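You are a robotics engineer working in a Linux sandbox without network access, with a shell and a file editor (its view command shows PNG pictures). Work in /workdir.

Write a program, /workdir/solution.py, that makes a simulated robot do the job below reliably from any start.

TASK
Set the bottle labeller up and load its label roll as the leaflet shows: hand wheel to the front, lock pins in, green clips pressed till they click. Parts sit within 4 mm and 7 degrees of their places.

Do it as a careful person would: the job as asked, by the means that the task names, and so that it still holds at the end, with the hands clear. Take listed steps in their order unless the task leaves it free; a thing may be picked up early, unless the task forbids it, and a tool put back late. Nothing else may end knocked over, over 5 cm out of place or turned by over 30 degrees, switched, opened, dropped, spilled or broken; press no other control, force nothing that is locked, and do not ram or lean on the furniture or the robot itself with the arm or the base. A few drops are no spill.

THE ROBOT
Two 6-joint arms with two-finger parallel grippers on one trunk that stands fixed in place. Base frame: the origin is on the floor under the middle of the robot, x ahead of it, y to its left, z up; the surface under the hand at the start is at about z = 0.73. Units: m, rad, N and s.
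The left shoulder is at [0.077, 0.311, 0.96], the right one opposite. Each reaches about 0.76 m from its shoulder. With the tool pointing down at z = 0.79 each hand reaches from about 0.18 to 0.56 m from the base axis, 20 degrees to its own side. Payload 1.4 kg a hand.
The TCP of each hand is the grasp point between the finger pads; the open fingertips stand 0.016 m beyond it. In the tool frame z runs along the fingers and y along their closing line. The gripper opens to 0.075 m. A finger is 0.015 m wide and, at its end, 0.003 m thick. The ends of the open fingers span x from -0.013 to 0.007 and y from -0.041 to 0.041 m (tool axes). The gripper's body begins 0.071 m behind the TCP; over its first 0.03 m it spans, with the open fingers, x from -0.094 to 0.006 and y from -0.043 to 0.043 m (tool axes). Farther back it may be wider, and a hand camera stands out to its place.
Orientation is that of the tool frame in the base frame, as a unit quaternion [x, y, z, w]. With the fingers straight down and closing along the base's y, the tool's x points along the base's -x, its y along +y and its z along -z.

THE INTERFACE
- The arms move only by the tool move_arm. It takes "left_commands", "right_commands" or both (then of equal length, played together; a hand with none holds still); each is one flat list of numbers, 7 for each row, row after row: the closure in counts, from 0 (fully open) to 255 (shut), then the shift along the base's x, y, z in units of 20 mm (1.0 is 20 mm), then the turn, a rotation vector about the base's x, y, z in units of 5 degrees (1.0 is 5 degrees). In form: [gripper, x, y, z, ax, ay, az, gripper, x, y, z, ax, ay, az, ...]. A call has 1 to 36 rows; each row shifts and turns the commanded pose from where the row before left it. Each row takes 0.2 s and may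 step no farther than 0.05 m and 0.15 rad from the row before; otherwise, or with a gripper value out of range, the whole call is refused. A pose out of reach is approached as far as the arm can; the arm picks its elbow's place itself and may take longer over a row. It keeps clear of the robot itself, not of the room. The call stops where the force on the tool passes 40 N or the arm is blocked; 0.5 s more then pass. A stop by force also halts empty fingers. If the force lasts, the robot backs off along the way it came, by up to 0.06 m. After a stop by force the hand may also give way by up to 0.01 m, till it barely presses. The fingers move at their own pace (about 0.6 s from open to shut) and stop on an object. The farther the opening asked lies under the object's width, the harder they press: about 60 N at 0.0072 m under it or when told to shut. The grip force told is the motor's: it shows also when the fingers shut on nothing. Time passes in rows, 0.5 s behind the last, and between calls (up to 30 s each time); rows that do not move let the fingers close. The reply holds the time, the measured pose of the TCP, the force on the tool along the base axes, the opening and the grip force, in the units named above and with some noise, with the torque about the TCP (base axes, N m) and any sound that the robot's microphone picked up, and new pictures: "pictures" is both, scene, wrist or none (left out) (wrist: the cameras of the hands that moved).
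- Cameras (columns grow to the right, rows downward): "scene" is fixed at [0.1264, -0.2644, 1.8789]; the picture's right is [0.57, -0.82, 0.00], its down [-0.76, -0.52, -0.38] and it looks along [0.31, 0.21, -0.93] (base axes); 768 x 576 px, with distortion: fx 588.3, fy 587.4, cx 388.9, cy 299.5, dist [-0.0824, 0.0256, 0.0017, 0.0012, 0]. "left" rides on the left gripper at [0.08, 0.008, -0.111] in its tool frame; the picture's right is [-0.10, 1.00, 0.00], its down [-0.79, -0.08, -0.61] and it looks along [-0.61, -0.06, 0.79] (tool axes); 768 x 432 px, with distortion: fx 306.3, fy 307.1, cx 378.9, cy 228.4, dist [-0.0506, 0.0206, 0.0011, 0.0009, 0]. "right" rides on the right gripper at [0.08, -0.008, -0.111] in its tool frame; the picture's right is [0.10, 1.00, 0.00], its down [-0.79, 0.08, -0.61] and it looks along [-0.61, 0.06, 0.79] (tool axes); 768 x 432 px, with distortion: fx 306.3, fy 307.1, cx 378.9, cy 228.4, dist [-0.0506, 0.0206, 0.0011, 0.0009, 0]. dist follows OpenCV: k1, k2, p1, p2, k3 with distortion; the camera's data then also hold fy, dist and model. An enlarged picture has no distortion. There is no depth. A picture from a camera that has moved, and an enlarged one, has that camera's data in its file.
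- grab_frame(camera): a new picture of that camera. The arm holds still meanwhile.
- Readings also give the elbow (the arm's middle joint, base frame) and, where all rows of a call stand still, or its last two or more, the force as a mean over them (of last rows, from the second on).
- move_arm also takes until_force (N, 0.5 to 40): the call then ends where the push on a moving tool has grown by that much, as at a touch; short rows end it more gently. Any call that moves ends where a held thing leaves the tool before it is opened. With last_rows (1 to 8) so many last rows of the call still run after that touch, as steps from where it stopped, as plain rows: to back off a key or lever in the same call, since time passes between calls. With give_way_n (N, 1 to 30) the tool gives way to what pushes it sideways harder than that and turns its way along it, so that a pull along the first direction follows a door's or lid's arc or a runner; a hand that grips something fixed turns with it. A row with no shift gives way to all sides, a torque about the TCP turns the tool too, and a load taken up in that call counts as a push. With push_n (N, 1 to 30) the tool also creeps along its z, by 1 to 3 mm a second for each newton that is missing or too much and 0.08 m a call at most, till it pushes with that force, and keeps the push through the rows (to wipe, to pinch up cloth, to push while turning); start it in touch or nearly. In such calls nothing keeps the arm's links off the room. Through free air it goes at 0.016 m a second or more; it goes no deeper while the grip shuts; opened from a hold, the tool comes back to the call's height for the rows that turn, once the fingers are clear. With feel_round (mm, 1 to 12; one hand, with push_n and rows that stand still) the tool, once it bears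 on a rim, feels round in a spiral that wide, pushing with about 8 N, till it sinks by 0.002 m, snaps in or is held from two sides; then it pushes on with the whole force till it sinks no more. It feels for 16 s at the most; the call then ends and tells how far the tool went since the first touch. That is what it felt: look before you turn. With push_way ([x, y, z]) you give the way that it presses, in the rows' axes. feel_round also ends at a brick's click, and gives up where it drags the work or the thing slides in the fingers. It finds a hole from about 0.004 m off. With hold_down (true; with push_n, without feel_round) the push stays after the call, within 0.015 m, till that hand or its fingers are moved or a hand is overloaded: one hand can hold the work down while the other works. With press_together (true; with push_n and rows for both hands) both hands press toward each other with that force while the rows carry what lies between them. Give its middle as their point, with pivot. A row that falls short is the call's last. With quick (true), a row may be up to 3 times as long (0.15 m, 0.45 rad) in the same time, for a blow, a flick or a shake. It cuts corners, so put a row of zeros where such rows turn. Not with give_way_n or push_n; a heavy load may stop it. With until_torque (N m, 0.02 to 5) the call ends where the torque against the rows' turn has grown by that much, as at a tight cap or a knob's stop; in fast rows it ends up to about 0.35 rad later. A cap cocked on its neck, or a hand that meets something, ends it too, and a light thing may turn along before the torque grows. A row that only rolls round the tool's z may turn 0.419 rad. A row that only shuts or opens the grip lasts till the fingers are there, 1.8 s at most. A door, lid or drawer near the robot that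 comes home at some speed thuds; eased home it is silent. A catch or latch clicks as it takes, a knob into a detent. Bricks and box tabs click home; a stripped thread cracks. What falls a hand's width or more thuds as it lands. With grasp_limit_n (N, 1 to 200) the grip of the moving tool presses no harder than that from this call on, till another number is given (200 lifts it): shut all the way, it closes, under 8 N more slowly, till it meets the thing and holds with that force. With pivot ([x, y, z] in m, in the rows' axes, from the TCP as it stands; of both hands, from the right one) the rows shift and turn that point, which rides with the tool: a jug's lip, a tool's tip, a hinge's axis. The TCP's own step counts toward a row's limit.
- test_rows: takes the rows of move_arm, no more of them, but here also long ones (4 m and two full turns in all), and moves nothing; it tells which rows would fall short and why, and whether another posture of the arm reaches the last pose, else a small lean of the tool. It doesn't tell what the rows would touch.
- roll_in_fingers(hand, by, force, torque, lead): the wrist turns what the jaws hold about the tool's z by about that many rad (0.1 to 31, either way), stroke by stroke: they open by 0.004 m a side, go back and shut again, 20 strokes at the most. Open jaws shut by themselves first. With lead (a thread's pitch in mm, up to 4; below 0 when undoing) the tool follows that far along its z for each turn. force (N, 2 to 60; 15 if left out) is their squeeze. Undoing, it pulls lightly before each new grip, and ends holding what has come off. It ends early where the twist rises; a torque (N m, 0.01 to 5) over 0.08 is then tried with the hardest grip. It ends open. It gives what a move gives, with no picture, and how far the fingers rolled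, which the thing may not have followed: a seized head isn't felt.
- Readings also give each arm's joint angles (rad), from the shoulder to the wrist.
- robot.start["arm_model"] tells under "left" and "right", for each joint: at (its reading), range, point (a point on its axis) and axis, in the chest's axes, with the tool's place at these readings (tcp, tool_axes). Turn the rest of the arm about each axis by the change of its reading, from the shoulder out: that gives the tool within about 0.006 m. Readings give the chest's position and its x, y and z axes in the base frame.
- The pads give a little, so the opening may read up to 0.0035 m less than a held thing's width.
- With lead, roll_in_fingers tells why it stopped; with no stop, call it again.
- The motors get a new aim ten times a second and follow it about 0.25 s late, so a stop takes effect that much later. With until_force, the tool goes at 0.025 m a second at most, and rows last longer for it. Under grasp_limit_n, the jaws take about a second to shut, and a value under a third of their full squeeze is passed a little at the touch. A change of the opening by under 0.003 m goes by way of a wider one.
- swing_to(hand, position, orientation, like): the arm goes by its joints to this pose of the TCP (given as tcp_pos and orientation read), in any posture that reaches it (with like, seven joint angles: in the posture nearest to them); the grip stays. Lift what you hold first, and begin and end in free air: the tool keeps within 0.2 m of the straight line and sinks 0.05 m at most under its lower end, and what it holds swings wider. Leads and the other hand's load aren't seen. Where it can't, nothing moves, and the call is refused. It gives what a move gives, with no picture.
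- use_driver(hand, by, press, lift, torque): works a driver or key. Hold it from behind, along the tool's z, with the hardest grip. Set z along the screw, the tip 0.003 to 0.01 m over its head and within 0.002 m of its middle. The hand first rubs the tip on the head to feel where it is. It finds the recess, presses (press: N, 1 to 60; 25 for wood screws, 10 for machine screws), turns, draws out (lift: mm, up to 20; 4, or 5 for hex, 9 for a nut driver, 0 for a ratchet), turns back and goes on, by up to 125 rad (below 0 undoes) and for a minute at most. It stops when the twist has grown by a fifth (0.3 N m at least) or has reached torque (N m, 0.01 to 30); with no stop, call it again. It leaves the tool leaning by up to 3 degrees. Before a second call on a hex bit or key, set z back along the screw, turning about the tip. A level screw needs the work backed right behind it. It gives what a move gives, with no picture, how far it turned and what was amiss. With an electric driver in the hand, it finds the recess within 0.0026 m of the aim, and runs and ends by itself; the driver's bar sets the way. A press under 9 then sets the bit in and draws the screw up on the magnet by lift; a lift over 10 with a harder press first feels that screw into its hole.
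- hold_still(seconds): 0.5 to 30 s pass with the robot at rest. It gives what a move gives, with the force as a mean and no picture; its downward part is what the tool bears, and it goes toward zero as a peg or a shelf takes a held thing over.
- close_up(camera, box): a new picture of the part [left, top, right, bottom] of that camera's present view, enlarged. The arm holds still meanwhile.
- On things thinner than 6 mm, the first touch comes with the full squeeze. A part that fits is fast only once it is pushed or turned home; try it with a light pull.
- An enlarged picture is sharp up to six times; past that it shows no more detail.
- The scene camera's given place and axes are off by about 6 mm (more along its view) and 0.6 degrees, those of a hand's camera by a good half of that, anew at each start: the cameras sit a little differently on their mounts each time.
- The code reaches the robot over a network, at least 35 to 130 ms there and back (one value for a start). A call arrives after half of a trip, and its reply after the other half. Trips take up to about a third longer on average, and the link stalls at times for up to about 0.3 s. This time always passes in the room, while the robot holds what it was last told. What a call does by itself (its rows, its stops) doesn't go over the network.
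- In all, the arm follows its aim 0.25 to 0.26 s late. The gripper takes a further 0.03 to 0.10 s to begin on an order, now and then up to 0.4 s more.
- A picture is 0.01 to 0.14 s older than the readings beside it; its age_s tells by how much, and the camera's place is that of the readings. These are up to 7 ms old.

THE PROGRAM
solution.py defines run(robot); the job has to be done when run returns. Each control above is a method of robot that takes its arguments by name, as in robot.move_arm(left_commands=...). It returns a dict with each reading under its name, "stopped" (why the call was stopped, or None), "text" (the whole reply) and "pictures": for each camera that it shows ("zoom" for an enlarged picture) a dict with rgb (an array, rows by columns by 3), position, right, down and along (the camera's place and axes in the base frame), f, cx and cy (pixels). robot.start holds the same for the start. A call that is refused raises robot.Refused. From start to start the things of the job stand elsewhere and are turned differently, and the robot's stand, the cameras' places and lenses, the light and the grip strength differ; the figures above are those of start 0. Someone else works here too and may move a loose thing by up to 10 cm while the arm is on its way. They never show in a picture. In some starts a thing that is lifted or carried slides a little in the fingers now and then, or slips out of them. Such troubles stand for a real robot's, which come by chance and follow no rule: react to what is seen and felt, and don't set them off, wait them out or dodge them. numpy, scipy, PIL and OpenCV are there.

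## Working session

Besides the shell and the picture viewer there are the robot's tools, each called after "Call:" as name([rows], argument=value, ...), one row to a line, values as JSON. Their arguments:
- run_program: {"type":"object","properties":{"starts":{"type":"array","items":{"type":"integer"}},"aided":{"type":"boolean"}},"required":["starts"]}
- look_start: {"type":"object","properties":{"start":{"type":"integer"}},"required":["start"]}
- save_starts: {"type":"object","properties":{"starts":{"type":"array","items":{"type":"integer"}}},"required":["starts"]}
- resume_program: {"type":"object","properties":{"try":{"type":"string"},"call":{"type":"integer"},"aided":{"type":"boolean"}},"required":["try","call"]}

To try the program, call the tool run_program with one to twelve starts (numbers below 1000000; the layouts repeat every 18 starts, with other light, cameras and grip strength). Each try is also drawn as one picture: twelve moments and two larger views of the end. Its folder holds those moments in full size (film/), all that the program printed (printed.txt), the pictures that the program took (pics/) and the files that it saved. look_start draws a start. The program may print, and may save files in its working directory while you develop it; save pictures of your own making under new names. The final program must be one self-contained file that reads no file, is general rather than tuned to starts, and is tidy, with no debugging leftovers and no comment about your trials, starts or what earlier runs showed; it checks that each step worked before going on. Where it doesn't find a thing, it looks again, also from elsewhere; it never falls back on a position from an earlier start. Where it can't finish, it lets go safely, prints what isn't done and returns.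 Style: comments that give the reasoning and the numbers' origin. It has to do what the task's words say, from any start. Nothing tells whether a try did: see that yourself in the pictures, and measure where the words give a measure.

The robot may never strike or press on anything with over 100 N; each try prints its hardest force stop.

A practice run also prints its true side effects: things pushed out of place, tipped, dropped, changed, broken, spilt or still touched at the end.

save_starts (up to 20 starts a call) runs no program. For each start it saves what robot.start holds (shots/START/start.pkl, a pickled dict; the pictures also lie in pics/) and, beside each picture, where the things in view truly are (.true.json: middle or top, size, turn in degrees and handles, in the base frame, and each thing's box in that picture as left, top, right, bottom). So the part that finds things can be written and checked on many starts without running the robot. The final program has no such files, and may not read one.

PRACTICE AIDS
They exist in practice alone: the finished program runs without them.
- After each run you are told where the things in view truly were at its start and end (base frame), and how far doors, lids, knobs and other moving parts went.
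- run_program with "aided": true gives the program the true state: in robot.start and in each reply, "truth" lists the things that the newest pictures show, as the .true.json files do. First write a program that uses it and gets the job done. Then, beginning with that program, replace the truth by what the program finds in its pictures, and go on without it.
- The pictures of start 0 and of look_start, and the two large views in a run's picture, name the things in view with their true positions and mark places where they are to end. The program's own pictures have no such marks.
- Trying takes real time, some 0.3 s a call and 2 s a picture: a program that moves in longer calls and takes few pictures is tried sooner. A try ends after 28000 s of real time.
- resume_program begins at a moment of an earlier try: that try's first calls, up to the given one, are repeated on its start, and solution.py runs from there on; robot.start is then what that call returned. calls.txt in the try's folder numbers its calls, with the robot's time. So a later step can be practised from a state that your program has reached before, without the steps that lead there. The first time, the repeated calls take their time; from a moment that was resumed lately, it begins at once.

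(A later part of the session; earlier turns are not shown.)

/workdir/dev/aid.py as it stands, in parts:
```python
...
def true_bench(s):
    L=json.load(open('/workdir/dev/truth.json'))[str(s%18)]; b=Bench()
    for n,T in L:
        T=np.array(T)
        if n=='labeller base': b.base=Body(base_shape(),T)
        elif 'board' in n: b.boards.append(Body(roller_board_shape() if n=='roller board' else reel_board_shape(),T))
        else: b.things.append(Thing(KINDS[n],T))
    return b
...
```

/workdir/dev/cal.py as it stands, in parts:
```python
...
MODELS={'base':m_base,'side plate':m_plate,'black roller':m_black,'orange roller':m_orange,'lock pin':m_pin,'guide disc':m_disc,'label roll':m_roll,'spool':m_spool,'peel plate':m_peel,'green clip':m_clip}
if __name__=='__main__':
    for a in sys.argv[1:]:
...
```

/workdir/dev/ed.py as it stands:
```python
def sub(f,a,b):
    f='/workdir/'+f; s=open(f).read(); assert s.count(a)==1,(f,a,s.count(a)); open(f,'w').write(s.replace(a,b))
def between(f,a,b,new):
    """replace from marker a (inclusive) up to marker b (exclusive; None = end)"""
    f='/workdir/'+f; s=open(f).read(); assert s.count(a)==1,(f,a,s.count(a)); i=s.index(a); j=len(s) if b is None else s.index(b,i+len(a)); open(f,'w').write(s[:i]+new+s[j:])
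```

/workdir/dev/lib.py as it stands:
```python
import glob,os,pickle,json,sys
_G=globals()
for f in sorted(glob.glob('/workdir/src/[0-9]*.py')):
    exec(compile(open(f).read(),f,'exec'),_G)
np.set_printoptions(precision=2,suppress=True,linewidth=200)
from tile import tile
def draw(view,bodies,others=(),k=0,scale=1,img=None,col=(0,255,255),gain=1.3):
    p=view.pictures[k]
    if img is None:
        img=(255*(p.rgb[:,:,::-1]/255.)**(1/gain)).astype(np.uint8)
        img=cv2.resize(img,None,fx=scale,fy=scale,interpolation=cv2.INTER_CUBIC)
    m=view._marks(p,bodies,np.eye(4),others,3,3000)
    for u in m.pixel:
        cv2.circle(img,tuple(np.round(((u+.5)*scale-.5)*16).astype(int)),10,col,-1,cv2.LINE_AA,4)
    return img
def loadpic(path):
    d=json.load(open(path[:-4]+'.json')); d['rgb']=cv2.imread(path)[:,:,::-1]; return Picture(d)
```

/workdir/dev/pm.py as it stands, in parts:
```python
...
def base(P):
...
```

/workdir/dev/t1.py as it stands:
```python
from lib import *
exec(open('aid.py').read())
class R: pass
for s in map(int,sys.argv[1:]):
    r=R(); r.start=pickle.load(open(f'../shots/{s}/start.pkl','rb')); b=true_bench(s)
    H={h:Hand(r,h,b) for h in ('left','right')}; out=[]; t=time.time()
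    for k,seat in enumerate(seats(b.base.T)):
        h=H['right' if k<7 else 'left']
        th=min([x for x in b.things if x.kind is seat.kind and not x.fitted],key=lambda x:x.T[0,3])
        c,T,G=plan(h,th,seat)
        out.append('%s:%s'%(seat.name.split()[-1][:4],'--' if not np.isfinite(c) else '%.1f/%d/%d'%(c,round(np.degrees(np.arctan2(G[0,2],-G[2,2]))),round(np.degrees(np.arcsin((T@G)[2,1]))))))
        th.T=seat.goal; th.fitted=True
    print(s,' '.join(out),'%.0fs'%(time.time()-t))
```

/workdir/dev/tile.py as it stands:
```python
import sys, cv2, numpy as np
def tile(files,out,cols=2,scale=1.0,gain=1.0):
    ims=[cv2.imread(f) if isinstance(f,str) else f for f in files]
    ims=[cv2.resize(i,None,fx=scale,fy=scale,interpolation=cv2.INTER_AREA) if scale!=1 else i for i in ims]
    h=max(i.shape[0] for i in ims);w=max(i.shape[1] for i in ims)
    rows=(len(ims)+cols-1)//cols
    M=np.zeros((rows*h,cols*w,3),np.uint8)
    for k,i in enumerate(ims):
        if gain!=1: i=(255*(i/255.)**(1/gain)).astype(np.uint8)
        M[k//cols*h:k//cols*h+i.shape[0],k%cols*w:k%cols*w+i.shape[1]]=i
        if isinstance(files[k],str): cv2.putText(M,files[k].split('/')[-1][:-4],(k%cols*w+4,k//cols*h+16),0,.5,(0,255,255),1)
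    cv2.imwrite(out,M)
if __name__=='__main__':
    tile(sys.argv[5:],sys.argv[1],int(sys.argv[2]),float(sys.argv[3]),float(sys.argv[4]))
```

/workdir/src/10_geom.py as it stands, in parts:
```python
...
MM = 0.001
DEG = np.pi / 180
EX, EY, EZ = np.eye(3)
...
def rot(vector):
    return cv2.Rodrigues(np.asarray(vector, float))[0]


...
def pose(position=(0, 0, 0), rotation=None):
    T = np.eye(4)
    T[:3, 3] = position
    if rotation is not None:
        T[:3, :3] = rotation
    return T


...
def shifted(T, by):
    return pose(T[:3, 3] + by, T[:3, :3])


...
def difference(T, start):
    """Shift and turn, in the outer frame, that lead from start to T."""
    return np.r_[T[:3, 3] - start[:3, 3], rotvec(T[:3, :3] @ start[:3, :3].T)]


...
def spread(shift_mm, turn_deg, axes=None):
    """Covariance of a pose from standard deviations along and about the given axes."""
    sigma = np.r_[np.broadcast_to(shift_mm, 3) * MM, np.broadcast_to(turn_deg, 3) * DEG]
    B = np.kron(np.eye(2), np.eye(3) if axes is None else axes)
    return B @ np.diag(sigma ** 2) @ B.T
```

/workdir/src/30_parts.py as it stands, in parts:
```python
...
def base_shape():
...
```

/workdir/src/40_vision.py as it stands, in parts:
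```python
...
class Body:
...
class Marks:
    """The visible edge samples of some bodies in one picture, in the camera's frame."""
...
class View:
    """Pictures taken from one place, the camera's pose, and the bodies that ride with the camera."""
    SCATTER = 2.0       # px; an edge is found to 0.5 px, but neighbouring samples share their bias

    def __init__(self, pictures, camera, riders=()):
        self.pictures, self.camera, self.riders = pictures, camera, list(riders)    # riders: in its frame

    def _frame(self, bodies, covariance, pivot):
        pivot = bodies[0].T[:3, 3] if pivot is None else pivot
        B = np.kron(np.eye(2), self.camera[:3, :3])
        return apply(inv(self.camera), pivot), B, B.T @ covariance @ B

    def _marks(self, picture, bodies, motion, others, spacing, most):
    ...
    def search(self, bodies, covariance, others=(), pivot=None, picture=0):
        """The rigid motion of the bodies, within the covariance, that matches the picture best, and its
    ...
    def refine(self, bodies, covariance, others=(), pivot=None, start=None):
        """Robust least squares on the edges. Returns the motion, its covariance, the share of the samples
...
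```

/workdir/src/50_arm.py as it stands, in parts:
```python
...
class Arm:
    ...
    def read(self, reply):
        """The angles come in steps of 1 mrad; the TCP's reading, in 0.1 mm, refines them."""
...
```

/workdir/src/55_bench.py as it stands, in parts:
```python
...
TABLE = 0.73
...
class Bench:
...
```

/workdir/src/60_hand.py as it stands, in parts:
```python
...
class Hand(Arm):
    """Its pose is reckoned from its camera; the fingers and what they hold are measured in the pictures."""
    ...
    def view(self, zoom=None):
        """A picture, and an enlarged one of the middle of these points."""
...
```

Call:
run_program(starts=[1,3,4,5,6,8,11,13,14], aided=true)

```text
start 1: the program ran to its end; ended at 14 s after 8 calls; force stops 0; side effects: none; picture: runs/022_start1/film.png
truly, at the start (base frame, m): yellow guide disc middle [0.389, 0.324, 0.772], turned -87.0 degrees; yellow guide disc middle [0.469, 0.327, 0.772], turned -87.0 degrees; label roll middle [0.489, 0.235, 0.767], turned -153.0 degrees; blue take-up spool middle [0.34, 0.108, 0.75], turned 167.0 degrees; red lock pin middle [0.578, 0.357, 0.77], turned -87.0 degrees; red lock pin middle [0.58, 0.302, 0.77], turned -87.0 degrees; side plate middle [0.55, -0.38, 0.765], turned -90.0 degrees; side plate middle [0.608, -0.38, 0.765], turned -90.0 degrees; orange drive roller middle [0.48, -0.45, 0.752], turned 155.0 degrees; black roller middle [0.351, -0.05, 0.744], turned 19.0 degrees; white peel plate middle [0.43, -0.273, 0.756], turned -90.0 degrees; green axle clip middle [0.55, -0.277, 0.745], turned -90.0 degrees; green axle clip middle [0.614, -0.247, 0.745], turned 59.0 degrees; labeller base middle [0.52, -0.025, 0.782], turned -90.0 degrees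; reel board middle [0.496, 0.278, 0.748], turned -87.0 degrees; roller board middle [0.49, -0.345, 0.74], turned -90.0 degrees
truly, at the end (base frame, m): yellow guide disc middle [0.389, 0.324, 0.772], turned -87.0 degrees; yellow guide disc middle [0.469, 0.327, 0.772], turned -87.0 degrees; label roll middle [0.489, 0.235, 0.767], turned -153.0 degrees; blue take-up spool middle [0.34, 0.108, 0.75], turned 167.0 degrees; red lock pin middle [0.578, 0.357, 0.77], turned -87.0 degrees; red lock pin middle [0.58, 0.302, 0.77], turned -87.0 degrees; side plate middle [0.55, -0.38, 0.765], turned -90.0 degrees; side plate middle [0.608, -0.38, 0.765], turned -90.0 degrees; orange drive roller middle [0.48, -0.45, 0.752], turned 155.0 degrees; black roller middle [0.351, -0.05, 0.744], turned 19.0 degrees; white peel plate middle [0.43, -0.273, 0.756], turned -90.0 degrees; green axle clip middle [0.55, -0.277, 0.745], turned -90.0 degrees; green axle clip middle [0.614, -0.247, 0.745], turned 59.0 degrees; pink cleaning cloth middle [0.43, 0.573, 0.755]; roller board middle [0.49, -0.345, 0.74], turned -90.0 degrees; reel board middle [0.496, 0.278, 0.748], turned -87.0 degrees

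start 3: the program ran to its end; ended at 13 s after 8 calls; force stops 0; side effects: none; picture: runs/022_start3/film.png
truly, at the start (base frame, m): yellow guide disc middle [0.428, 0.287, 0.772], turned -94.0 degrees; yellow guide disc middle [0.508, 0.281, 0.772], turned -94.0 degrees; label roll middle [0.467, 0.175, 0.766], turned 66.0 degrees; blue take-up spool middle [0.37, -0.001, 0.75], turned -44.0 degrees; red lock pin middle [0.619, 0.297, 0.77], turned -94.0 degrees; red lock pin middle [0.615, 0.242, 0.77], turned -94.0 degrees; side plate middle [0.55, -0.48, 0.765], turned -90.0 degrees; side plate middle [0.608, -0.48, 0.765], turned -90.0 degrees; orange drive roller middle [0.394, -0.592, 0.747], turned -54.0 degrees; black roller middle [0.318, -0.442, 0.744], turned 0.0 degrees; white peel plate middle [0.43, -0.373, 0.756], turned -90.0 degrees; green axle clip middle [0.539, -0.345, 0.745], turned 77.0 degrees; green axle clip middle [0.615, -0.351, 0.745], turned 135.0 degrees; labeller base middle [0.52, -0.125, 0.782], turned -90.0 degrees; roller board middle [0.49, -0.445, 0.74], turned -90.0 degrees; reel board middle [0.529, 0.229, 0.748], turned -94.0 degrees
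truly, at the end (base frame, m): yellow guide disc middle [0.428, 0.287, 0.772], turned -94.0 degrees; yellow guide disc middle [0.508, 0.281, 0.772], turned -94.0 degrees; label roll middle [0.467, 0.175, 0.766], turned 66.0 degrees; blue take-up spool middle [0.37, -0.001, 0.75], turned -44.0 degrees; red lock pin middle [0.619, 0.297, 0.77], turned -94.0 degrees; red lock pin middle [0.615, 0.242, 0.77], turned -94.0 degrees; side plate middle [0.55, -0.48, 0.765], turned -90.0 degrees; side plate middle [0.608, -0.48, 0.765], turned -90.0 degrees; orange drive roller middle [0.394, -0.592, 0.747], turned -54.0 degrees; black roller middle [0.318, -0.442, 0.744], turned 0.0 degrees; white peel plate middle [0.43, -0.373, 0.756], turned -90.0 degrees; green axle clip middle [0.539, -0.345, 0.745], turned 77.0 degrees; green axle clip middle [0.615, -0.351, 0.745], turned 135.0 degrees; pink cleaning cloth middle [0.43, 0.473, 0.755]; roller board middle [0.49, -0.445, 0.74], turned -90.0 degrees; washing tray middle [0.52, 0.47, 0.742], turned -90.0 degrees

start 4: the program ran to its end; ended at 15 s after 8 calls; force stops 0; side effects: none; picture: runs/022_start4/film.png
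truly, at the start (base frame, m): yellow guide disc middle [0.427, 0.367, 0.772], turned -88.0 degrees; yellow guide disc middle [0.507, 0.37, 0.772], turned -88.0 degrees; label roll middle [0.495, 0.259, 0.766], turned -50.0 degrees; blue take-up spool middle [0.331, 0.05, 0.75], turned -60.0 degrees; red lock pin middle [0.616, 0.4, 0.77], turned -88.0 degrees; red lock pin middle [0.618, 0.345, 0.77], turned -88.0 degrees; side plate middle [0.55, -0.38, 0.765], turned -90.0 degrees; side plate middle [0.608, -0.38, 0.765], turned -90.0 degrees; orange drive roller middle [0.46, -0.456, 0.752], turned -55.0 degrees; black roller middle [0.372, -0.34, 0.757], turned 90.0 degrees; white peel plate middle [0.43, -0.273, 0.756], turned -90.0 degrees; green axle clip middle [0.55, -0.277, 0.745], turned -90.0 degrees; green axle clip middle [0.608, -0.277, 0.745], turned -90.0 degrees; labeller base middle [0.52, -0.025, 0.782], turned -90.0 degrees; roller board middle [0.49, -0.345, 0.74], turned -90.0 degrees
truly, at the end (base frame, m): yellow guide disc middle [0.427, 0.367, 0.772], turned -88.0 degrees; yellow guide disc middle [0.507, 0.37, 0.772], turned -88.0 degrees; label roll middle [0.495, 0.259, 0.766], turned -50.0 degrees; blue take-up spool middle [0.331, 0.05, 0.75], turned -60.0 degrees; red lock pin middle [0.616, 0.4, 0.77], turned -88.0 degrees; red lock pin middle [0.618, 0.345, 0.77], turned -88.0 degrees; side plate middle [0.55, -0.38, 0.765], turned -90.0 degrees; side plate middle [0.608, -0.38, 0.765], turned -90.0 degrees; orange drive roller middle [0.46, -0.456, 0.752], turned -55.0 degrees; black roller middle [0.372, -0.34, 0.757], turned 90.0 degrees; white peel plate middle [0.43, -0.273, 0.756], turned -90.0 degrees; green axle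 clip middle [0.55, -0.277, 0.745], turned -90.0 degrees; green axle clip middle [0.608, -0.277, 0.745], turned -90.0 degrees; pink cleaning cloth middle [0.43, 0.573, 0.755]; roller board middle [0.49, -0.345, 0.74], turned -90.0 degrees; reel board middle [0.534, 0.321, 0.748], turned -88.0 degrees

start 5: the program ran to its end; ended at 17 s after 8 calls; force stops 0; side effects: none; picture: runs/022_start5/film.png
truly, at the start (base frame, m): yellow guide disc middle [0.401, 0.285, 0.772], turned -95.0 degrees; yellow guide disc middle [0.481, 0.278, 0.772], turned -95.0 degrees; label roll middle [0.413, 0.178, 0.766], turned -95.0 degrees; blue take-up spool middle [0.613, 0.185, 0.758], turned 150.0 degrees; red lock pin middle [0.592, 0.295, 0.77], turned -95.0 degrees; red lock pin middle [0.588, 0.24, 0.77], turned -95.0 degrees; side plate middle [0.55, -0.48, 0.765], turned -90.0 degrees; side plate middle [0.608, -0.48, 0.765], turned -90.0 degrees; orange drive roller middle [0.382, -0.59, 0.75], turned -169.0 degrees; black roller middle [0.386, -0.229, 0.744], turned 18.0 degrees; white peel plate middle [0.43, -0.373, 0.756], turned -90.0 degrees; green axle clip middle [0.554, -0.354, 0.745], turned -107.0 degrees; green axle clip middle [0.608, -0.377, 0.745], turned -90.0 degrees; pink cleaning cloth middle [0.43, 0.473, 0.755]; washing tray middle [0.52, 0.47, 0.742], turned -90.0 degrees; reel board middle [0.502, 0.227, 0.748], turned -95.0 degrees
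truly, at the end (base frame, m): yellow guide disc middle [0.401, 0.285, 0.772], turned -95.0 degrees; yellow guide disc middle [0.481, 0.278, 0.772], turned -95.0 degrees; label roll middle [0.413, 0.178, 0.766], turned -95.0 degrees; blue take-up spool middle [0.613, 0.185, 0.758], turned 150.0 degrees; red lock pin middle [0.592, 0.295, 0.77], turned -95.0 degrees; red lock pin middle [0.588, 0.24, 0.77], turned -95.0 degrees; side plate middle [0.55, -0.48, 0.765], turned -90.0 degrees; side plate middle [0.608, -0.48, 0.765], turned -90.0 degrees; orange drive roller middle [0.382, -0.59, 0.75], turned -169.0 degrees; black roller middle [0.386, -0.229, 0.744], turned 18.0 degrees; white peel plate middle [0.43, -0.373, 0.756], turned -90.0 degrees; green axle clip middle [0.554, -0.354, 0.745], turned -107.0 degrees; green axle clip middle [0.608, -0.377, 0.745], turned -90.0 degrees; pink cleaning cloth middle [0.43, 0.473, 0.755]; roller board middle [0.49, -0.445, 0.74], turned -90.0 degrees; washing tray middle [0.52, 0.47, 0.742], turned -90.0 degrees

start 6: the program ran to its end; ended at 17 s after 8 calls; force stops 0; side effects: none; picture: runs/022_start6/film.png
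truly, at the start (base frame, m): yellow guide disc middle [0.335, 0.445, 0.772], turned -90.0 degrees; yellow guide disc middle [0.415, 0.445, 0.772], turned -90.0 degrees; label roll middle [0.396, 0.377, 0.766], turned -177.0 degrees; blue take-up spool middle [0.644, 0.353, 0.75], turned -44.0 degrees; red lock pin middle [0.525, 0.47, 0.77], turned -90.0 degrees; red lock pin middle [0.525, 0.415, 0.77], turned -90.0 degrees; side plate middle [0.502, -0.28, 0.765], turned -87.0 degrees; side plate middle [0.56, -0.277, 0.765], turned -87.0 degrees; orange drive roller middle [0.45, -0.384, 0.751], turned 140.0 degrees; black roller middle [0.38, -0.242, 0.76], turned -87.0 degrees; white peel plate middle [0.377, -0.179, 0.756], turned -87.0 degrees; green axle clip middle [0.497, -0.177, 0.745], turned -87.0 degrees; green axle clip middle [0.555, -0.174, 0.745], turned -87.0 degrees; reel board middle [0.44, 0.395, 0.748], turned -90.0 degrees; pink cleaning cloth middle [0.38, 0.673, 0.755]; roller board middle [0.44, -0.248, 0.74], turned -87.0 degrees
truly, at the end (base frame, m): yellow guide disc middle [0.335, 0.445, 0.772], turned -90.0 degrees; yellow guide disc middle [0.415, 0.445, 0.772], turned -90.0 degrees; label roll middle [0.396, 0.377, 0.766], turned -177.0 degrees; blue take-up spool middle [0.644, 0.353, 0.75], turned -44.0 degrees; red lock pin middle [0.525, 0.47, 0.77], turned -90.0 degrees; red lock pin middle [0.525, 0.415, 0.77], turned -90.0 degrees; side plate middle [0.502, -0.28, 0.765], turned -87.0 degrees; side plate middle [0.56, -0.277, 0.765], turned -87.0 degrees; orange drive roller middle [0.45, -0.384, 0.751], turned 140.0 degrees; black roller middle [0.38, -0.242, 0.76], turned -87.0 degrees; white peel plate middle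 [0.377, -0.179, 0.756], turned -87.0 degrees; green axle clip middle [0.497, -0.177, 0.745], turned -87.0 degrees; green axle clip middle [0.555, -0.174, 0.745], turned -87.0 degrees; reel board middle [0.44, 0.395, 0.748], turned -90.0 degrees; roller board middle [0.44, -0.248, 0.74], turned -87.0 degrees; pink cleaning cloth middle [0.38, 0.673, 0.755]

start 8: the program ran to its end; ended at 17 s after 8 calls; force stops 0; side effects: none; picture: runs/022_start8/film.png
truly, at the start (base frame, m): yellow guide disc middle [0.389, 0.404, 0.772], turned -90.0 degrees; yellow guide disc middle [0.469, 0.404, 0.772], turned -90.0 degrees; label roll middle [0.447, 0.305, 0.766], turned -97.0 degrees; blue take-up spool middle [0.339, 0.305, 0.754], turned 73.0 degrees; red lock pin middle [0.579, 0.43, 0.77], turned -90.0 degrees; red lock pin middle [0.58, 0.375, 0.77], turned -90.0 degrees; side plate middle [0.55, -0.33, 0.765], turned -90.0 degrees; side plate middle [0.608, -0.33, 0.765], turned -90.0 degrees; orange drive roller middle [0.428, -0.357, 0.76], turned -90.0 degrees; black roller middle [0.47, -0.445, 0.744], turned 66.0 degrees; white peel plate middle [0.43, -0.223, 0.756], turned -90.0 degrees; green axle clip middle [0.55, -0.227, 0.745], turned -90.0 degrees; green axle clip middle [0.608, -0.227, 0.745], turned -90.0 degrees; pink cleaning cloth middle [0.43, 0.623, 0.755]; reel board middle [0.495, 0.355, 0.748], turned -90.0 degrees; roller board middle [0.49, -0.295, 0.74], turned -90.0 degrees
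truly, at the end (base frame, m): yellow guide disc middle [0.389, 0.404, 0.772], turned -90.0 degrees; yellow guide disc middle [0.469, 0.404, 0.772], turned -90.0 degrees; label roll middle [0.447, 0.305, 0.766], turned -97.0 degrees; blue take-up spool middle [0.339, 0.305, 0.754], turned 73.0 degrees; red lock pin middle [0.579, 0.43, 0.77], turned -90.0 degrees; red lock pin middle [0.58, 0.375, 0.77], turned -90.0 degrees; side plate middle [0.55, -0.33, 0.765], turned -90.0 degrees; side plate middle [0.608, -0.33, 0.765], turned -90.0 degrees; orange drive roller middle [0.428, -0.357, 0.76], turned -90.0 degrees; black roller middle [0.47, -0.445, 0.744], turned 66.0 degrees; white peel plate middle [0.43, -0.223, 0.756], turned -90.0 degrees; green axle clip middle [0.55, -0.227, 0.745], turned -90.0 degrees; green axle clip middle [0.608, -0.227, 0.745], turned -90.0 degrees; reel board middle [0.495, 0.355, 0.748], turned -90.0 degrees; roller board middle [0.49, -0.295, 0.74], turned -90.0 degrees; pink cleaning cloth middle [0.43, 0.623, 0.755]

start 11: the program ran to its end; ended at 14 s after 8 calls; force stops 0; side effects: none; picture: runs/022_start11/film.png
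truly, at the start (base frame, m): yellow guide disc middle [0.386, 0.367, 0.772], turned -88.0 degrees; yellow guide disc middle [0.466, 0.369, 0.772], turned -88.0 degrees; label roll middle [0.468, 0.256, 0.766], turned 88.0 degrees; blue take-up spool middle [0.37, 0.083, 0.75], turned 93.0 degrees; red lock pin middle [0.575, 0.397, 0.77], turned -88.0 degrees; red lock pin middle [0.576, 0.342, 0.77], turned -88.0 degrees; side plate middle [0.55, -0.38, 0.765], turned -90.0 degrees; side plate middle [0.608, -0.38, 0.765], turned -90.0 degrees; orange drive roller middle [0.345, -0.406, 0.752], turned 0.0 degrees; black roller middle [0.516, -0.498, 0.744], turned 96.0 degrees; white peel plate middle [0.43, -0.273, 0.756], turned -90.0 degrees; green axle clip middle [0.539, -0.262, 0.745], turned -127.0 degrees; green axle clip middle [0.608, -0.277, 0.745], turned -90.0 degrees; pink cleaning cloth middle [0.43, 0.573, 0.755]; reel board middle [0.492, 0.319, 0.748], turned -88.0 degrees; roller board middle [0.49, -0.345, 0.74], turned -90.0 degrees
truly, at the end (base frame, m): yellow guide disc middle [0.386, 0.367, 0.772], turned -88.0 degrees; yellow guide disc middle [0.466, 0.369, 0.772], turned -88.0 degrees; label roll middle [0.468, 0.256, 0.766], turned 88.0 degrees; blue take-up spool middle [0.37, 0.083, 0.75], turned 93.0 degrees; red lock pin middle [0.575, 0.397, 0.77], turned -88.0 degrees; red lock pin middle [0.576, 0.342, 0.77], turned -88.0 degrees; side plate middle [0.55, -0.38, 0.765], turned -90.0 degrees; side plate middle [0.608, -0.38, 0.765], turned -90.0 degrees; orange drive roller middle [0.345, -0.406, 0.752], turned 0.0 degrees; black roller middle [0.516, -0.498, 0.744], turned 96.0 degrees; white peel plate middle [0.43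, -0.273, 0.756], turned -90.0 degrees; green axle clip middle [0.539, -0.262, 0.745], turned -127.0 degrees; green axle clip middle [0.608, -0.277, 0.745], turned -90.0 degrees; pink cleaning cloth middle [0.43, 0.573, 0.755]; roller board middle [0.49, -0.345, 0.74], turned -90.0 degrees; reel board middle [0.492, 0.319, 0.748], turned -88.0 degrees

start 13: the program ran to its end; ended at 16 s after 8 calls; force stops 0; side effects: none; picture: runs/022_start13/film.png
truly, at the start (base frame, m): yellow guide disc middle [0.387, 0.252, 0.772], turned -89.0 degrees; yellow guide disc middle [0.467, 0.253, 0.772], turned -89.0 degrees; label roll middle [0.409, 0.147, 0.766], turned -89.0 degrees; blue take-up spool middle [0.481, 0.156, 0.758], turned -61.0 degrees; red lock pin middle [0.577, 0.28, 0.77], turned -89.0 degrees; red lock pin middle [0.578, 0.225, 0.77], turned -89.0 degrees; side plate middle [0.536, -0.482, 0.765], turned -88.0 degrees; side plate middle [0.594, -0.48, 0.765], turned -88.0 degrees; orange drive roller middle [0.443, -0.56, 0.752], turned 30.0 degrees; black roller middle [0.363, -0.296, 0.744], turned 176.0 degrees; white peel plate middle [0.413, -0.378, 0.756], turned -88.0 degrees; green axle clip middle [0.533, -0.379, 0.745], turned -88.0 degrees; green axle clip middle [0.591, -0.377, 0.745], turned -88.0 degrees; pink cleaning cloth middle [0.43, 0.473, 0.755]; washing tray middle [0.52, 0.47, 0.742], turned -90.0 degrees; reel board middle [0.493, 0.203, 0.748], turned -89.0 degrees
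truly, at the end (base frame, m): yellow guide disc middle [0.387, 0.252, 0.772], turned -89.0 degrees; yellow guide disc middle [0.467, 0.253, 0.772], turned -89.0 degrees; label roll middle [0.409, 0.147, 0.766], turned -89.0 degrees; blue take-up spool middle [0.481, 0.156, 0.758], turned -61.0 degrees; red lock pin middle [0.577, 0.28, 0.77], turned -89.0 degrees; red lock pin middle [0.578, 0.225, 0.77], turned -89.0 degrees; side plate middle [0.536, -0.482, 0.765], turned -88.0 degrees; side plate middle [0.594, -0.48, 0.765], turned -88.0 degrees; orange drive roller middle [0.443, -0.56, 0.752], turned 30.0 degrees; black roller middle [0.363, -0.296, 0.744], turned 176.0 degrees; white peel plate middle [0.413, -0.378, 0.756], turned -88.0 degrees; green axle clip middle [0.533, -0.379, 0.745], turned -88.0 degrees; green axle clip middle [0.591, -0.377, 0.745], turned -88.0 degrees; pink cleaning cloth middle [0.43, 0.473, 0.755]; roller board middle [0.475, -0.449, 0.74], turned -88.0 degrees; washing tray middle [0.52, 0.47, 0.742], turned -90.0 degrees

start 14: the program ran to its end; ended at 17 s after 8 calls; force stops 0; side effects: none; picture: runs/022_start14/film.png
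truly, at the start (base frame, m): yellow guide disc middle [0.352, 0.443, 0.772], turned -88.0 degrees; yellow guide disc middle [0.432, 0.445, 0.772], turned -88.0 degrees; label roll middle [0.428, 0.364, 0.766], turned -28.0 degrees; blue take-up spool middle [0.309, 0.193, 0.75], turned 71.0 degrees; red lock pin middle [0.541, 0.474, 0.77], turned -88.0 degrees; red lock pin middle [0.543, 0.419, 0.77], turned -88.0 degrees; side plate middle [0.498, -0.281, 0.765], turned -90.0 degrees; side plate middle [0.556, -0.282, 0.765], turned -90.0 degrees; orange drive roller middle [0.378, -0.37, 0.751], turned -18.0 degrees; black roller middle [0.378, -0.238, 0.76], turned -90.0 degrees; white peel plate middle [0.378, -0.174, 0.756], turned -90.0 degrees; green axle clip middle [0.498, -0.178, 0.745], turned -90.0 degrees; green axle clip middle [0.556, -0.179, 0.745], turned -90.0 degrees; reel board middle [0.459, 0.396, 0.748], turned -88.0 degrees; pink cleaning cloth middle [0.38, 0.673, 0.755]; washing tray middle [0.47, 0.67, 0.742], turned -90.0 degrees
truly, at the end (base frame, m): yellow guide disc middle [0.352, 0.443, 0.772], turned -88.0 degrees; yellow guide disc middle [0.432, 0.445, 0.772], turned -88.0 degrees; label roll middle [0.428, 0.364, 0.766], turned -28.0 degrees; blue take-up spool middle [0.309, 0.193, 0.75], turned 71.0 degrees; red lock pin middle [0.541, 0.474, 0.77], turned -88.0 degrees; red lock pin middle [0.543, 0.419, 0.77], turned -88.0 degrees; side plate middle [0.498, -0.281, 0.765], turned -90.0 degrees; side plate middle [0.556, -0.282, 0.765], turned -90.0 degrees; orange drive roller middle [0.378, -0.37, 0.751], turned -18.0 degrees; black roller middle [0.378, -0.238, 0.76], turned -90.0 degrees; white peel plate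 middle [0.378, -0.174, 0.756], turned -90.0 degrees; green axle clip middle [0.498, -0.178, 0.745], turned -90.0 degrees; green axle clip middle [0.556, -0.179, 0.745], turned -90.0 degrees; reel board middle [0.459, 0.396, 0.748], turned -88.0 degrees; roller board middle [0.438, -0.246, 0.74], turned -90.0 degrees; pink cleaning cloth middle [0.38, 0.673, 0.755]
```

```bash
cd /workdir
ls runs/022_start3/pics | xargs; python3 dev/tile.py pics/t.png 2 1.0 1.2 $(ls runs/022_start3/pics/*.png | tail -4) $(ls runs/022_start14/pics/*.png | tail -4 | sed -n '1p;4p')
```

```text
000_left.json 000_left.png 000_right.json 000_right.png 000_scene.json 000_scene.png 002_right.json 002_right.png 005_right.json 005_right.png 007_left.json 007_left.png 010_left.json 010_left.png
```

View /workdir/pics/t.png

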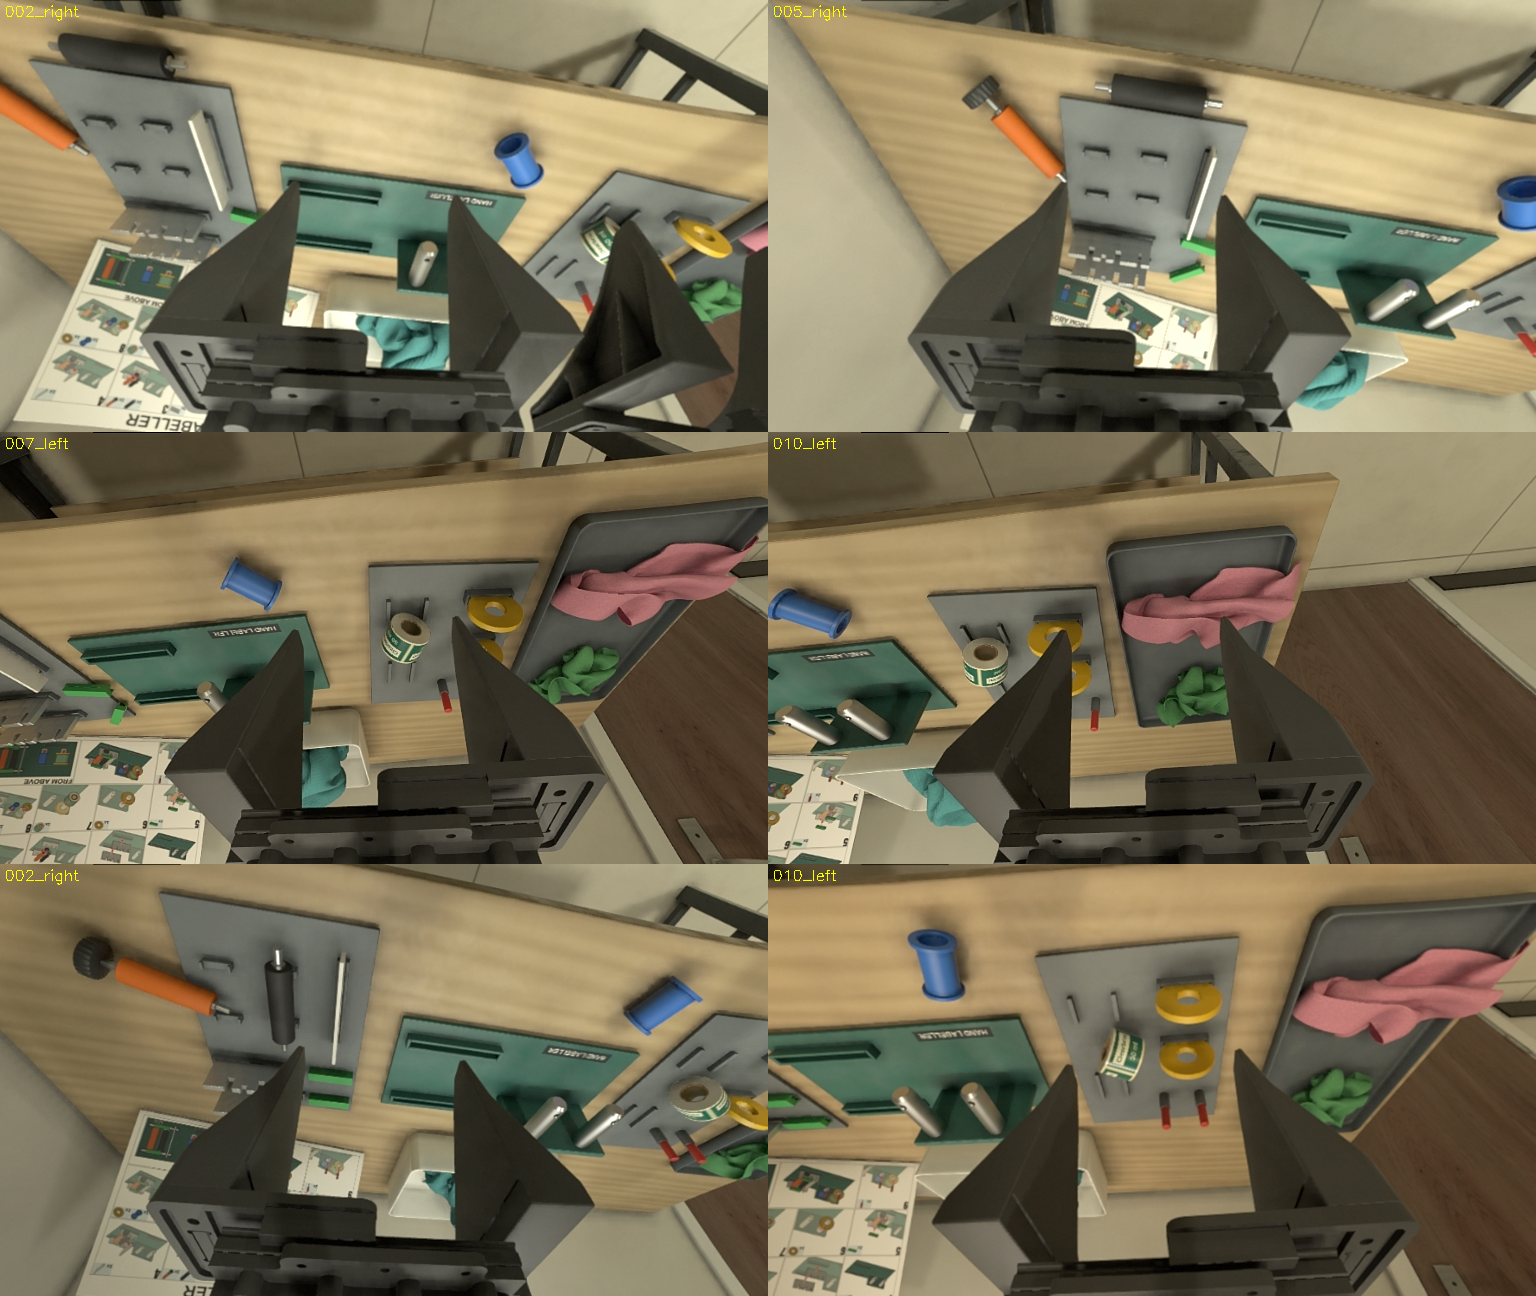

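```bash
cd /workdir; cp -r src /workdir/dev/src_ctx2; PYTHONPATH=dev python3 - <<'E'
from ed import *
s=open('src/40_vision.py').read()
s=s.rstrip('\n')+'''

    def seek(self, shape, rests, places, doubt, others=(), blur=4):
        """The pose of a shape that lies in one of these ways at one of these places, or None."""
        picture, camera = self.pictures[0], self.camera
        found = []
        cells = np.unique(np.floor(places[:, :2] / 0.1), axis=0, return_inverse=True)[1].ravel()
        for cell in set(cells):         # within 10 cm the same edges are in view
            spots = places[cells == cell]
            middle = spots.mean(0)
            deltas = np.pad((spots - middle) @ camera[:3, :3], ((0, 0), (0, 3)))
            for rest in rests:
                marks = Marks(picture, camera, [Body(shape, shifted(rest, middle))], (), 3, 70)
                if len(marks.point) >= 12:
                    scores = marks.scores(deltas, np.zeros(3), blur)
                    found.append((scores.max(), shifted(rest, spots[scores.argmax()])))
        rated = []
        for _, T in sorted(found, key=lambda row: -row[0])[:10]:
            motion, score = self.search([Body(shape, T)], doubt, others)
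            rated.append((score, motion, T))
        for score, motion, T in sorted(rated, key=lambda row: -row[0])[:2]:
            motion, _, share, count = self.refine([Body(shape, T)], doubt, others, start=motion)
            whole = len(Marks(self.pictures[0], camera, [Body(shape, motion @ T)], (), 3, 700).point)
            note('seek', score, share, count, whole, (motion @ T)[:3, 3] / MM)
            if score > self.FAIR_SCORE and share > self.FAIR_SHARE and count > max(0.6 * whole, 20):
                return motion @ T
        return None


'''
s=s.replace("""neighbouring samples share their bias
""","""neighbouring samples share their bias
    FAIR_SCORE, FAIR_SHARE = 0.5, 0.62      # a true match has about 0.9 of its samples on edges, a false one 0.5
""")
open('src/40_vision.py','w').write(s)
E
cat > dev/t6.py <<'E'
from lib import *
exec(open('aid.py').read())
QUIET=[True]
def note(*a):
    if not QUIET[0]: print(*[f'{x:.2f}' if isinstance(x,(float,np.floating)) else x for x in a])
class R:
    def grab_frame(s,camera): return s.pic
def grid(x,y,step):
    return np.stack(np.meshgrid(np.arange(*x,step),np.arange(*y,step),[TABLE]),-1).reshape(-1,3)
def load(s):
    r=R(); r.start,L=pickle.load(open(f'../runs/022_start{s}/log.pkl','rb')); b=Bench()
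    return r,b,{h:Hand(r,h,b) for h in ('left','right')},L
if __name__=='__main__':
  QUIET[0]=False
  for s in map(int,sys.argv[1:]):
    r,b,H,L=load(s); tb=true_bench(s); print('start',s,tb.base.T[:3,3])
    for side,rep,pic in L:
        h=H[side]; h.read(rep); r.pic=pic; v=h.view(); t=time.time()
        rests=[pose(rotation=rot(EZ*a*DEG)) for a in range(-24,25,6)]
        T=v.seek(base_shape(),rests,grid((.35,.7),(-.3,.3),.012),spread((12,12,20),(3,3,4)),blur=7)
        print('   ',side,None if T is None else difference(T,tb.base.T)/np.repeat([MM,DEG],3),'%.1fs'%(time.time()-t))
E
cd dev; python3 t6.py 1 3 4 5 6 8 11 13 14 | grep -v ^seek
```

```text
start 1 [ 0.5 -0.   0.7]Traceback (most recent call last):
  File "/workdir/dev/t6.py", line 20, in <module>
    T=v.seek(base_shape(),rests,grid((.35,.7),(-.3,.3),.012),spread((12,12,20),(3,3,4)),blur=7)
  File "/workdir/src/40_vision.py", line 269, in seek
    note('seek', score, share, count, whole, (motion @ T)[:3, 3] / MM)
    ^^^^
NameError: name 'note' is not defined. Did you mean: 'None'?
```

```bash
cd /workdir/dev; cat >> lib.py <<'E'
exec(open('/workdir/dev/aid.py').read())
QUIET=[True]
def note(*a):
    if not QUIET[0]: print(*[f'{x:.2f}' if isinstance(x,(float,np.floating)) else x for x in a])
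def snap(*a,**k): pass
E
sed -i '2,5d' t6.py; sed -i '2d' t1.py; python3 t6.py 1 3 4 5 6 8 11 13 14 > /tmp/o; grep -v ^seek /tmp/o; grep ^seek /tmp/o | head -12
```

```text
start 1 [ 0.5 -0.   0.7]
    right [-19.7 -40.  -36.2  -1.8   6.7  -3. ] 4.9s
    right [ 3.  12.4  2.1  4.4  5.7 -3.4] 6.5s
    left [  6.7 -26.7  17.9  -1.8  -3.   -2.4] 6.4s
    left [ 0.5  9.5 -6.2  2.7 -3.  -2. ] 7.2s
start 3 [ 0.5 -0.1  0.7]
    right [ -5.9 -15.2 -14.2   0.1   2.5  -3. ] 5.6s
    right [13.9 -4.3  1.9  1.6  1.3 -3.3] 6.6s
    left [-10.6 -19.2   6.7  -2.4   1.4  -0.9] 5.9s
    left [  2.7 -12.3  17.1  -1.4  -1.4  -0.9] 4.9s
start 4 [ 0.5 -0.   0.7]
    right [12.5  1.4 12.3 -0.1 -2.3 -0.4] 5.6s
    right [  1.9 -18.9 -16.9  -3.   -0.3  -0.6] 6.9s
    left [ 0.7 -7.3  0.7 -1.6  0.7  1.2] 7.0s
    left [13.5 -3.4  7.2 -0.7 -0.6  0.9] 6.8s
start 5 [ 0.5 -0.1  0.7]
    right [-0.8  7.7 -7.8  0.8  0.8  1.4] 6.5s
    right [-6.  -0.7 -8.  -0.7  0.4  0.9] 6.8s
    left [24.6  9.7  7.7 -1.  -0.9  3.1] 5.9s
    left [37.1 17.6 -0.1  0.1 -0.3  3.3] 6.6s
start 6 [0.5 0.1 0.7]
    right [-2.6  2.8  1.2  1.5  0.9 -2.6] 6.0s
    right [16.5  4.8  6.6  1.6 -0.1 -2.3] 7.9s
    left [ 6.1 -7.6 -9.7  0.   0.8 -2.4] 7.1s
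    left [ -5.5  -7.9 -10.8   0.4   1.   -2.2] 6.2s
start 8 [0.5 0.  0.7]
    right [28.3 -6.4 19.8  1.2 -3.1 -4.5] 5.3s
    right [ 38.6 -36.7 -13.7  -2.7  -1.3  -4.6] 7.6s
    left [ -1.6  22.4 -20.3   1.1   2.7   2. ] 6.0s
    left [ 8.7  0.6 -7.3 -1.4  2.6  2.2] 6.1s
start 11 [ 0.5 -0.   0.7]
    right [10.  22.5 26.4  3.1 -2.6 -0.9] 5.8s
    right [ 17.2 -17.4   6.8  -1.8  -3.3  -0.8] 7.1s
    left [-10.8 -10.8 -11.2  -0.    1.5  -2.9] 5.9s
    left [-20.9 -14.5  -5.6  -0.3   1.3  -2.6] 6.2s
start 13 [ 0.5 -0.1  0.7]
    right [ 7.6  1.3 -1.8  1.2 -0.1 -1.5] 6.3s
    right [ 16.3 -11.2  -1.5  -0.5  -0.6  -1.9] 5.0s
    left [ 10.8 -15.2  28.8  -4.1  -2.    2.3] 4.4s
    left [30.7 18.4 14.8  0.4 -3.7  2.3] 5.7s
start 14 [0.5 0.1 0.7]
    right [ 15.4 -11.1  -0.1  -0.4  -0.1  -3.6] 6.9s
    right [ 22.5 -14.   -8.3  -0.5   1.3  -3.6] 7.8s
    left [-3.7 -5.8  3.6 -0.5  0.1 -1.7] 6.3s
    left [-9.5 -0.9  3.3  0.3  0.6 -1.3] 6.2s
seek 0.74 0.87 758 860 [500.3 -65.  693.8]
seek 0.73 0.86 873 919 [523.  -12.6 732.1]
seek 0.77 0.88 600 892 [526.7 -51.7 747.9]
seek 0.68 0.77 761 798 [520.5 -15.5 723.8]
seek 0.77 0.87 676 881 [ 514.1 -140.2  715.8]
seek 0.71 0.77 735 961 [ 533.9 -129.3  731.9]
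seek 0.81 0.92 689 867 [ 509.4 -144.2  736.7]
seek 0.68 0.79 564 564 [ 522.7 -137.3  747.1]
seek 0.79 0.89 657 873 [532.5 -23.6 742.3]
seek 0.72 0.82 786 883 [521.9 -43.9 713.1]
seek 0.81 0.90 670 871 [520.7 -32.3 730.7]
seek 0.73 0.82 724 773 [533.5 -28.4 737.2]
```

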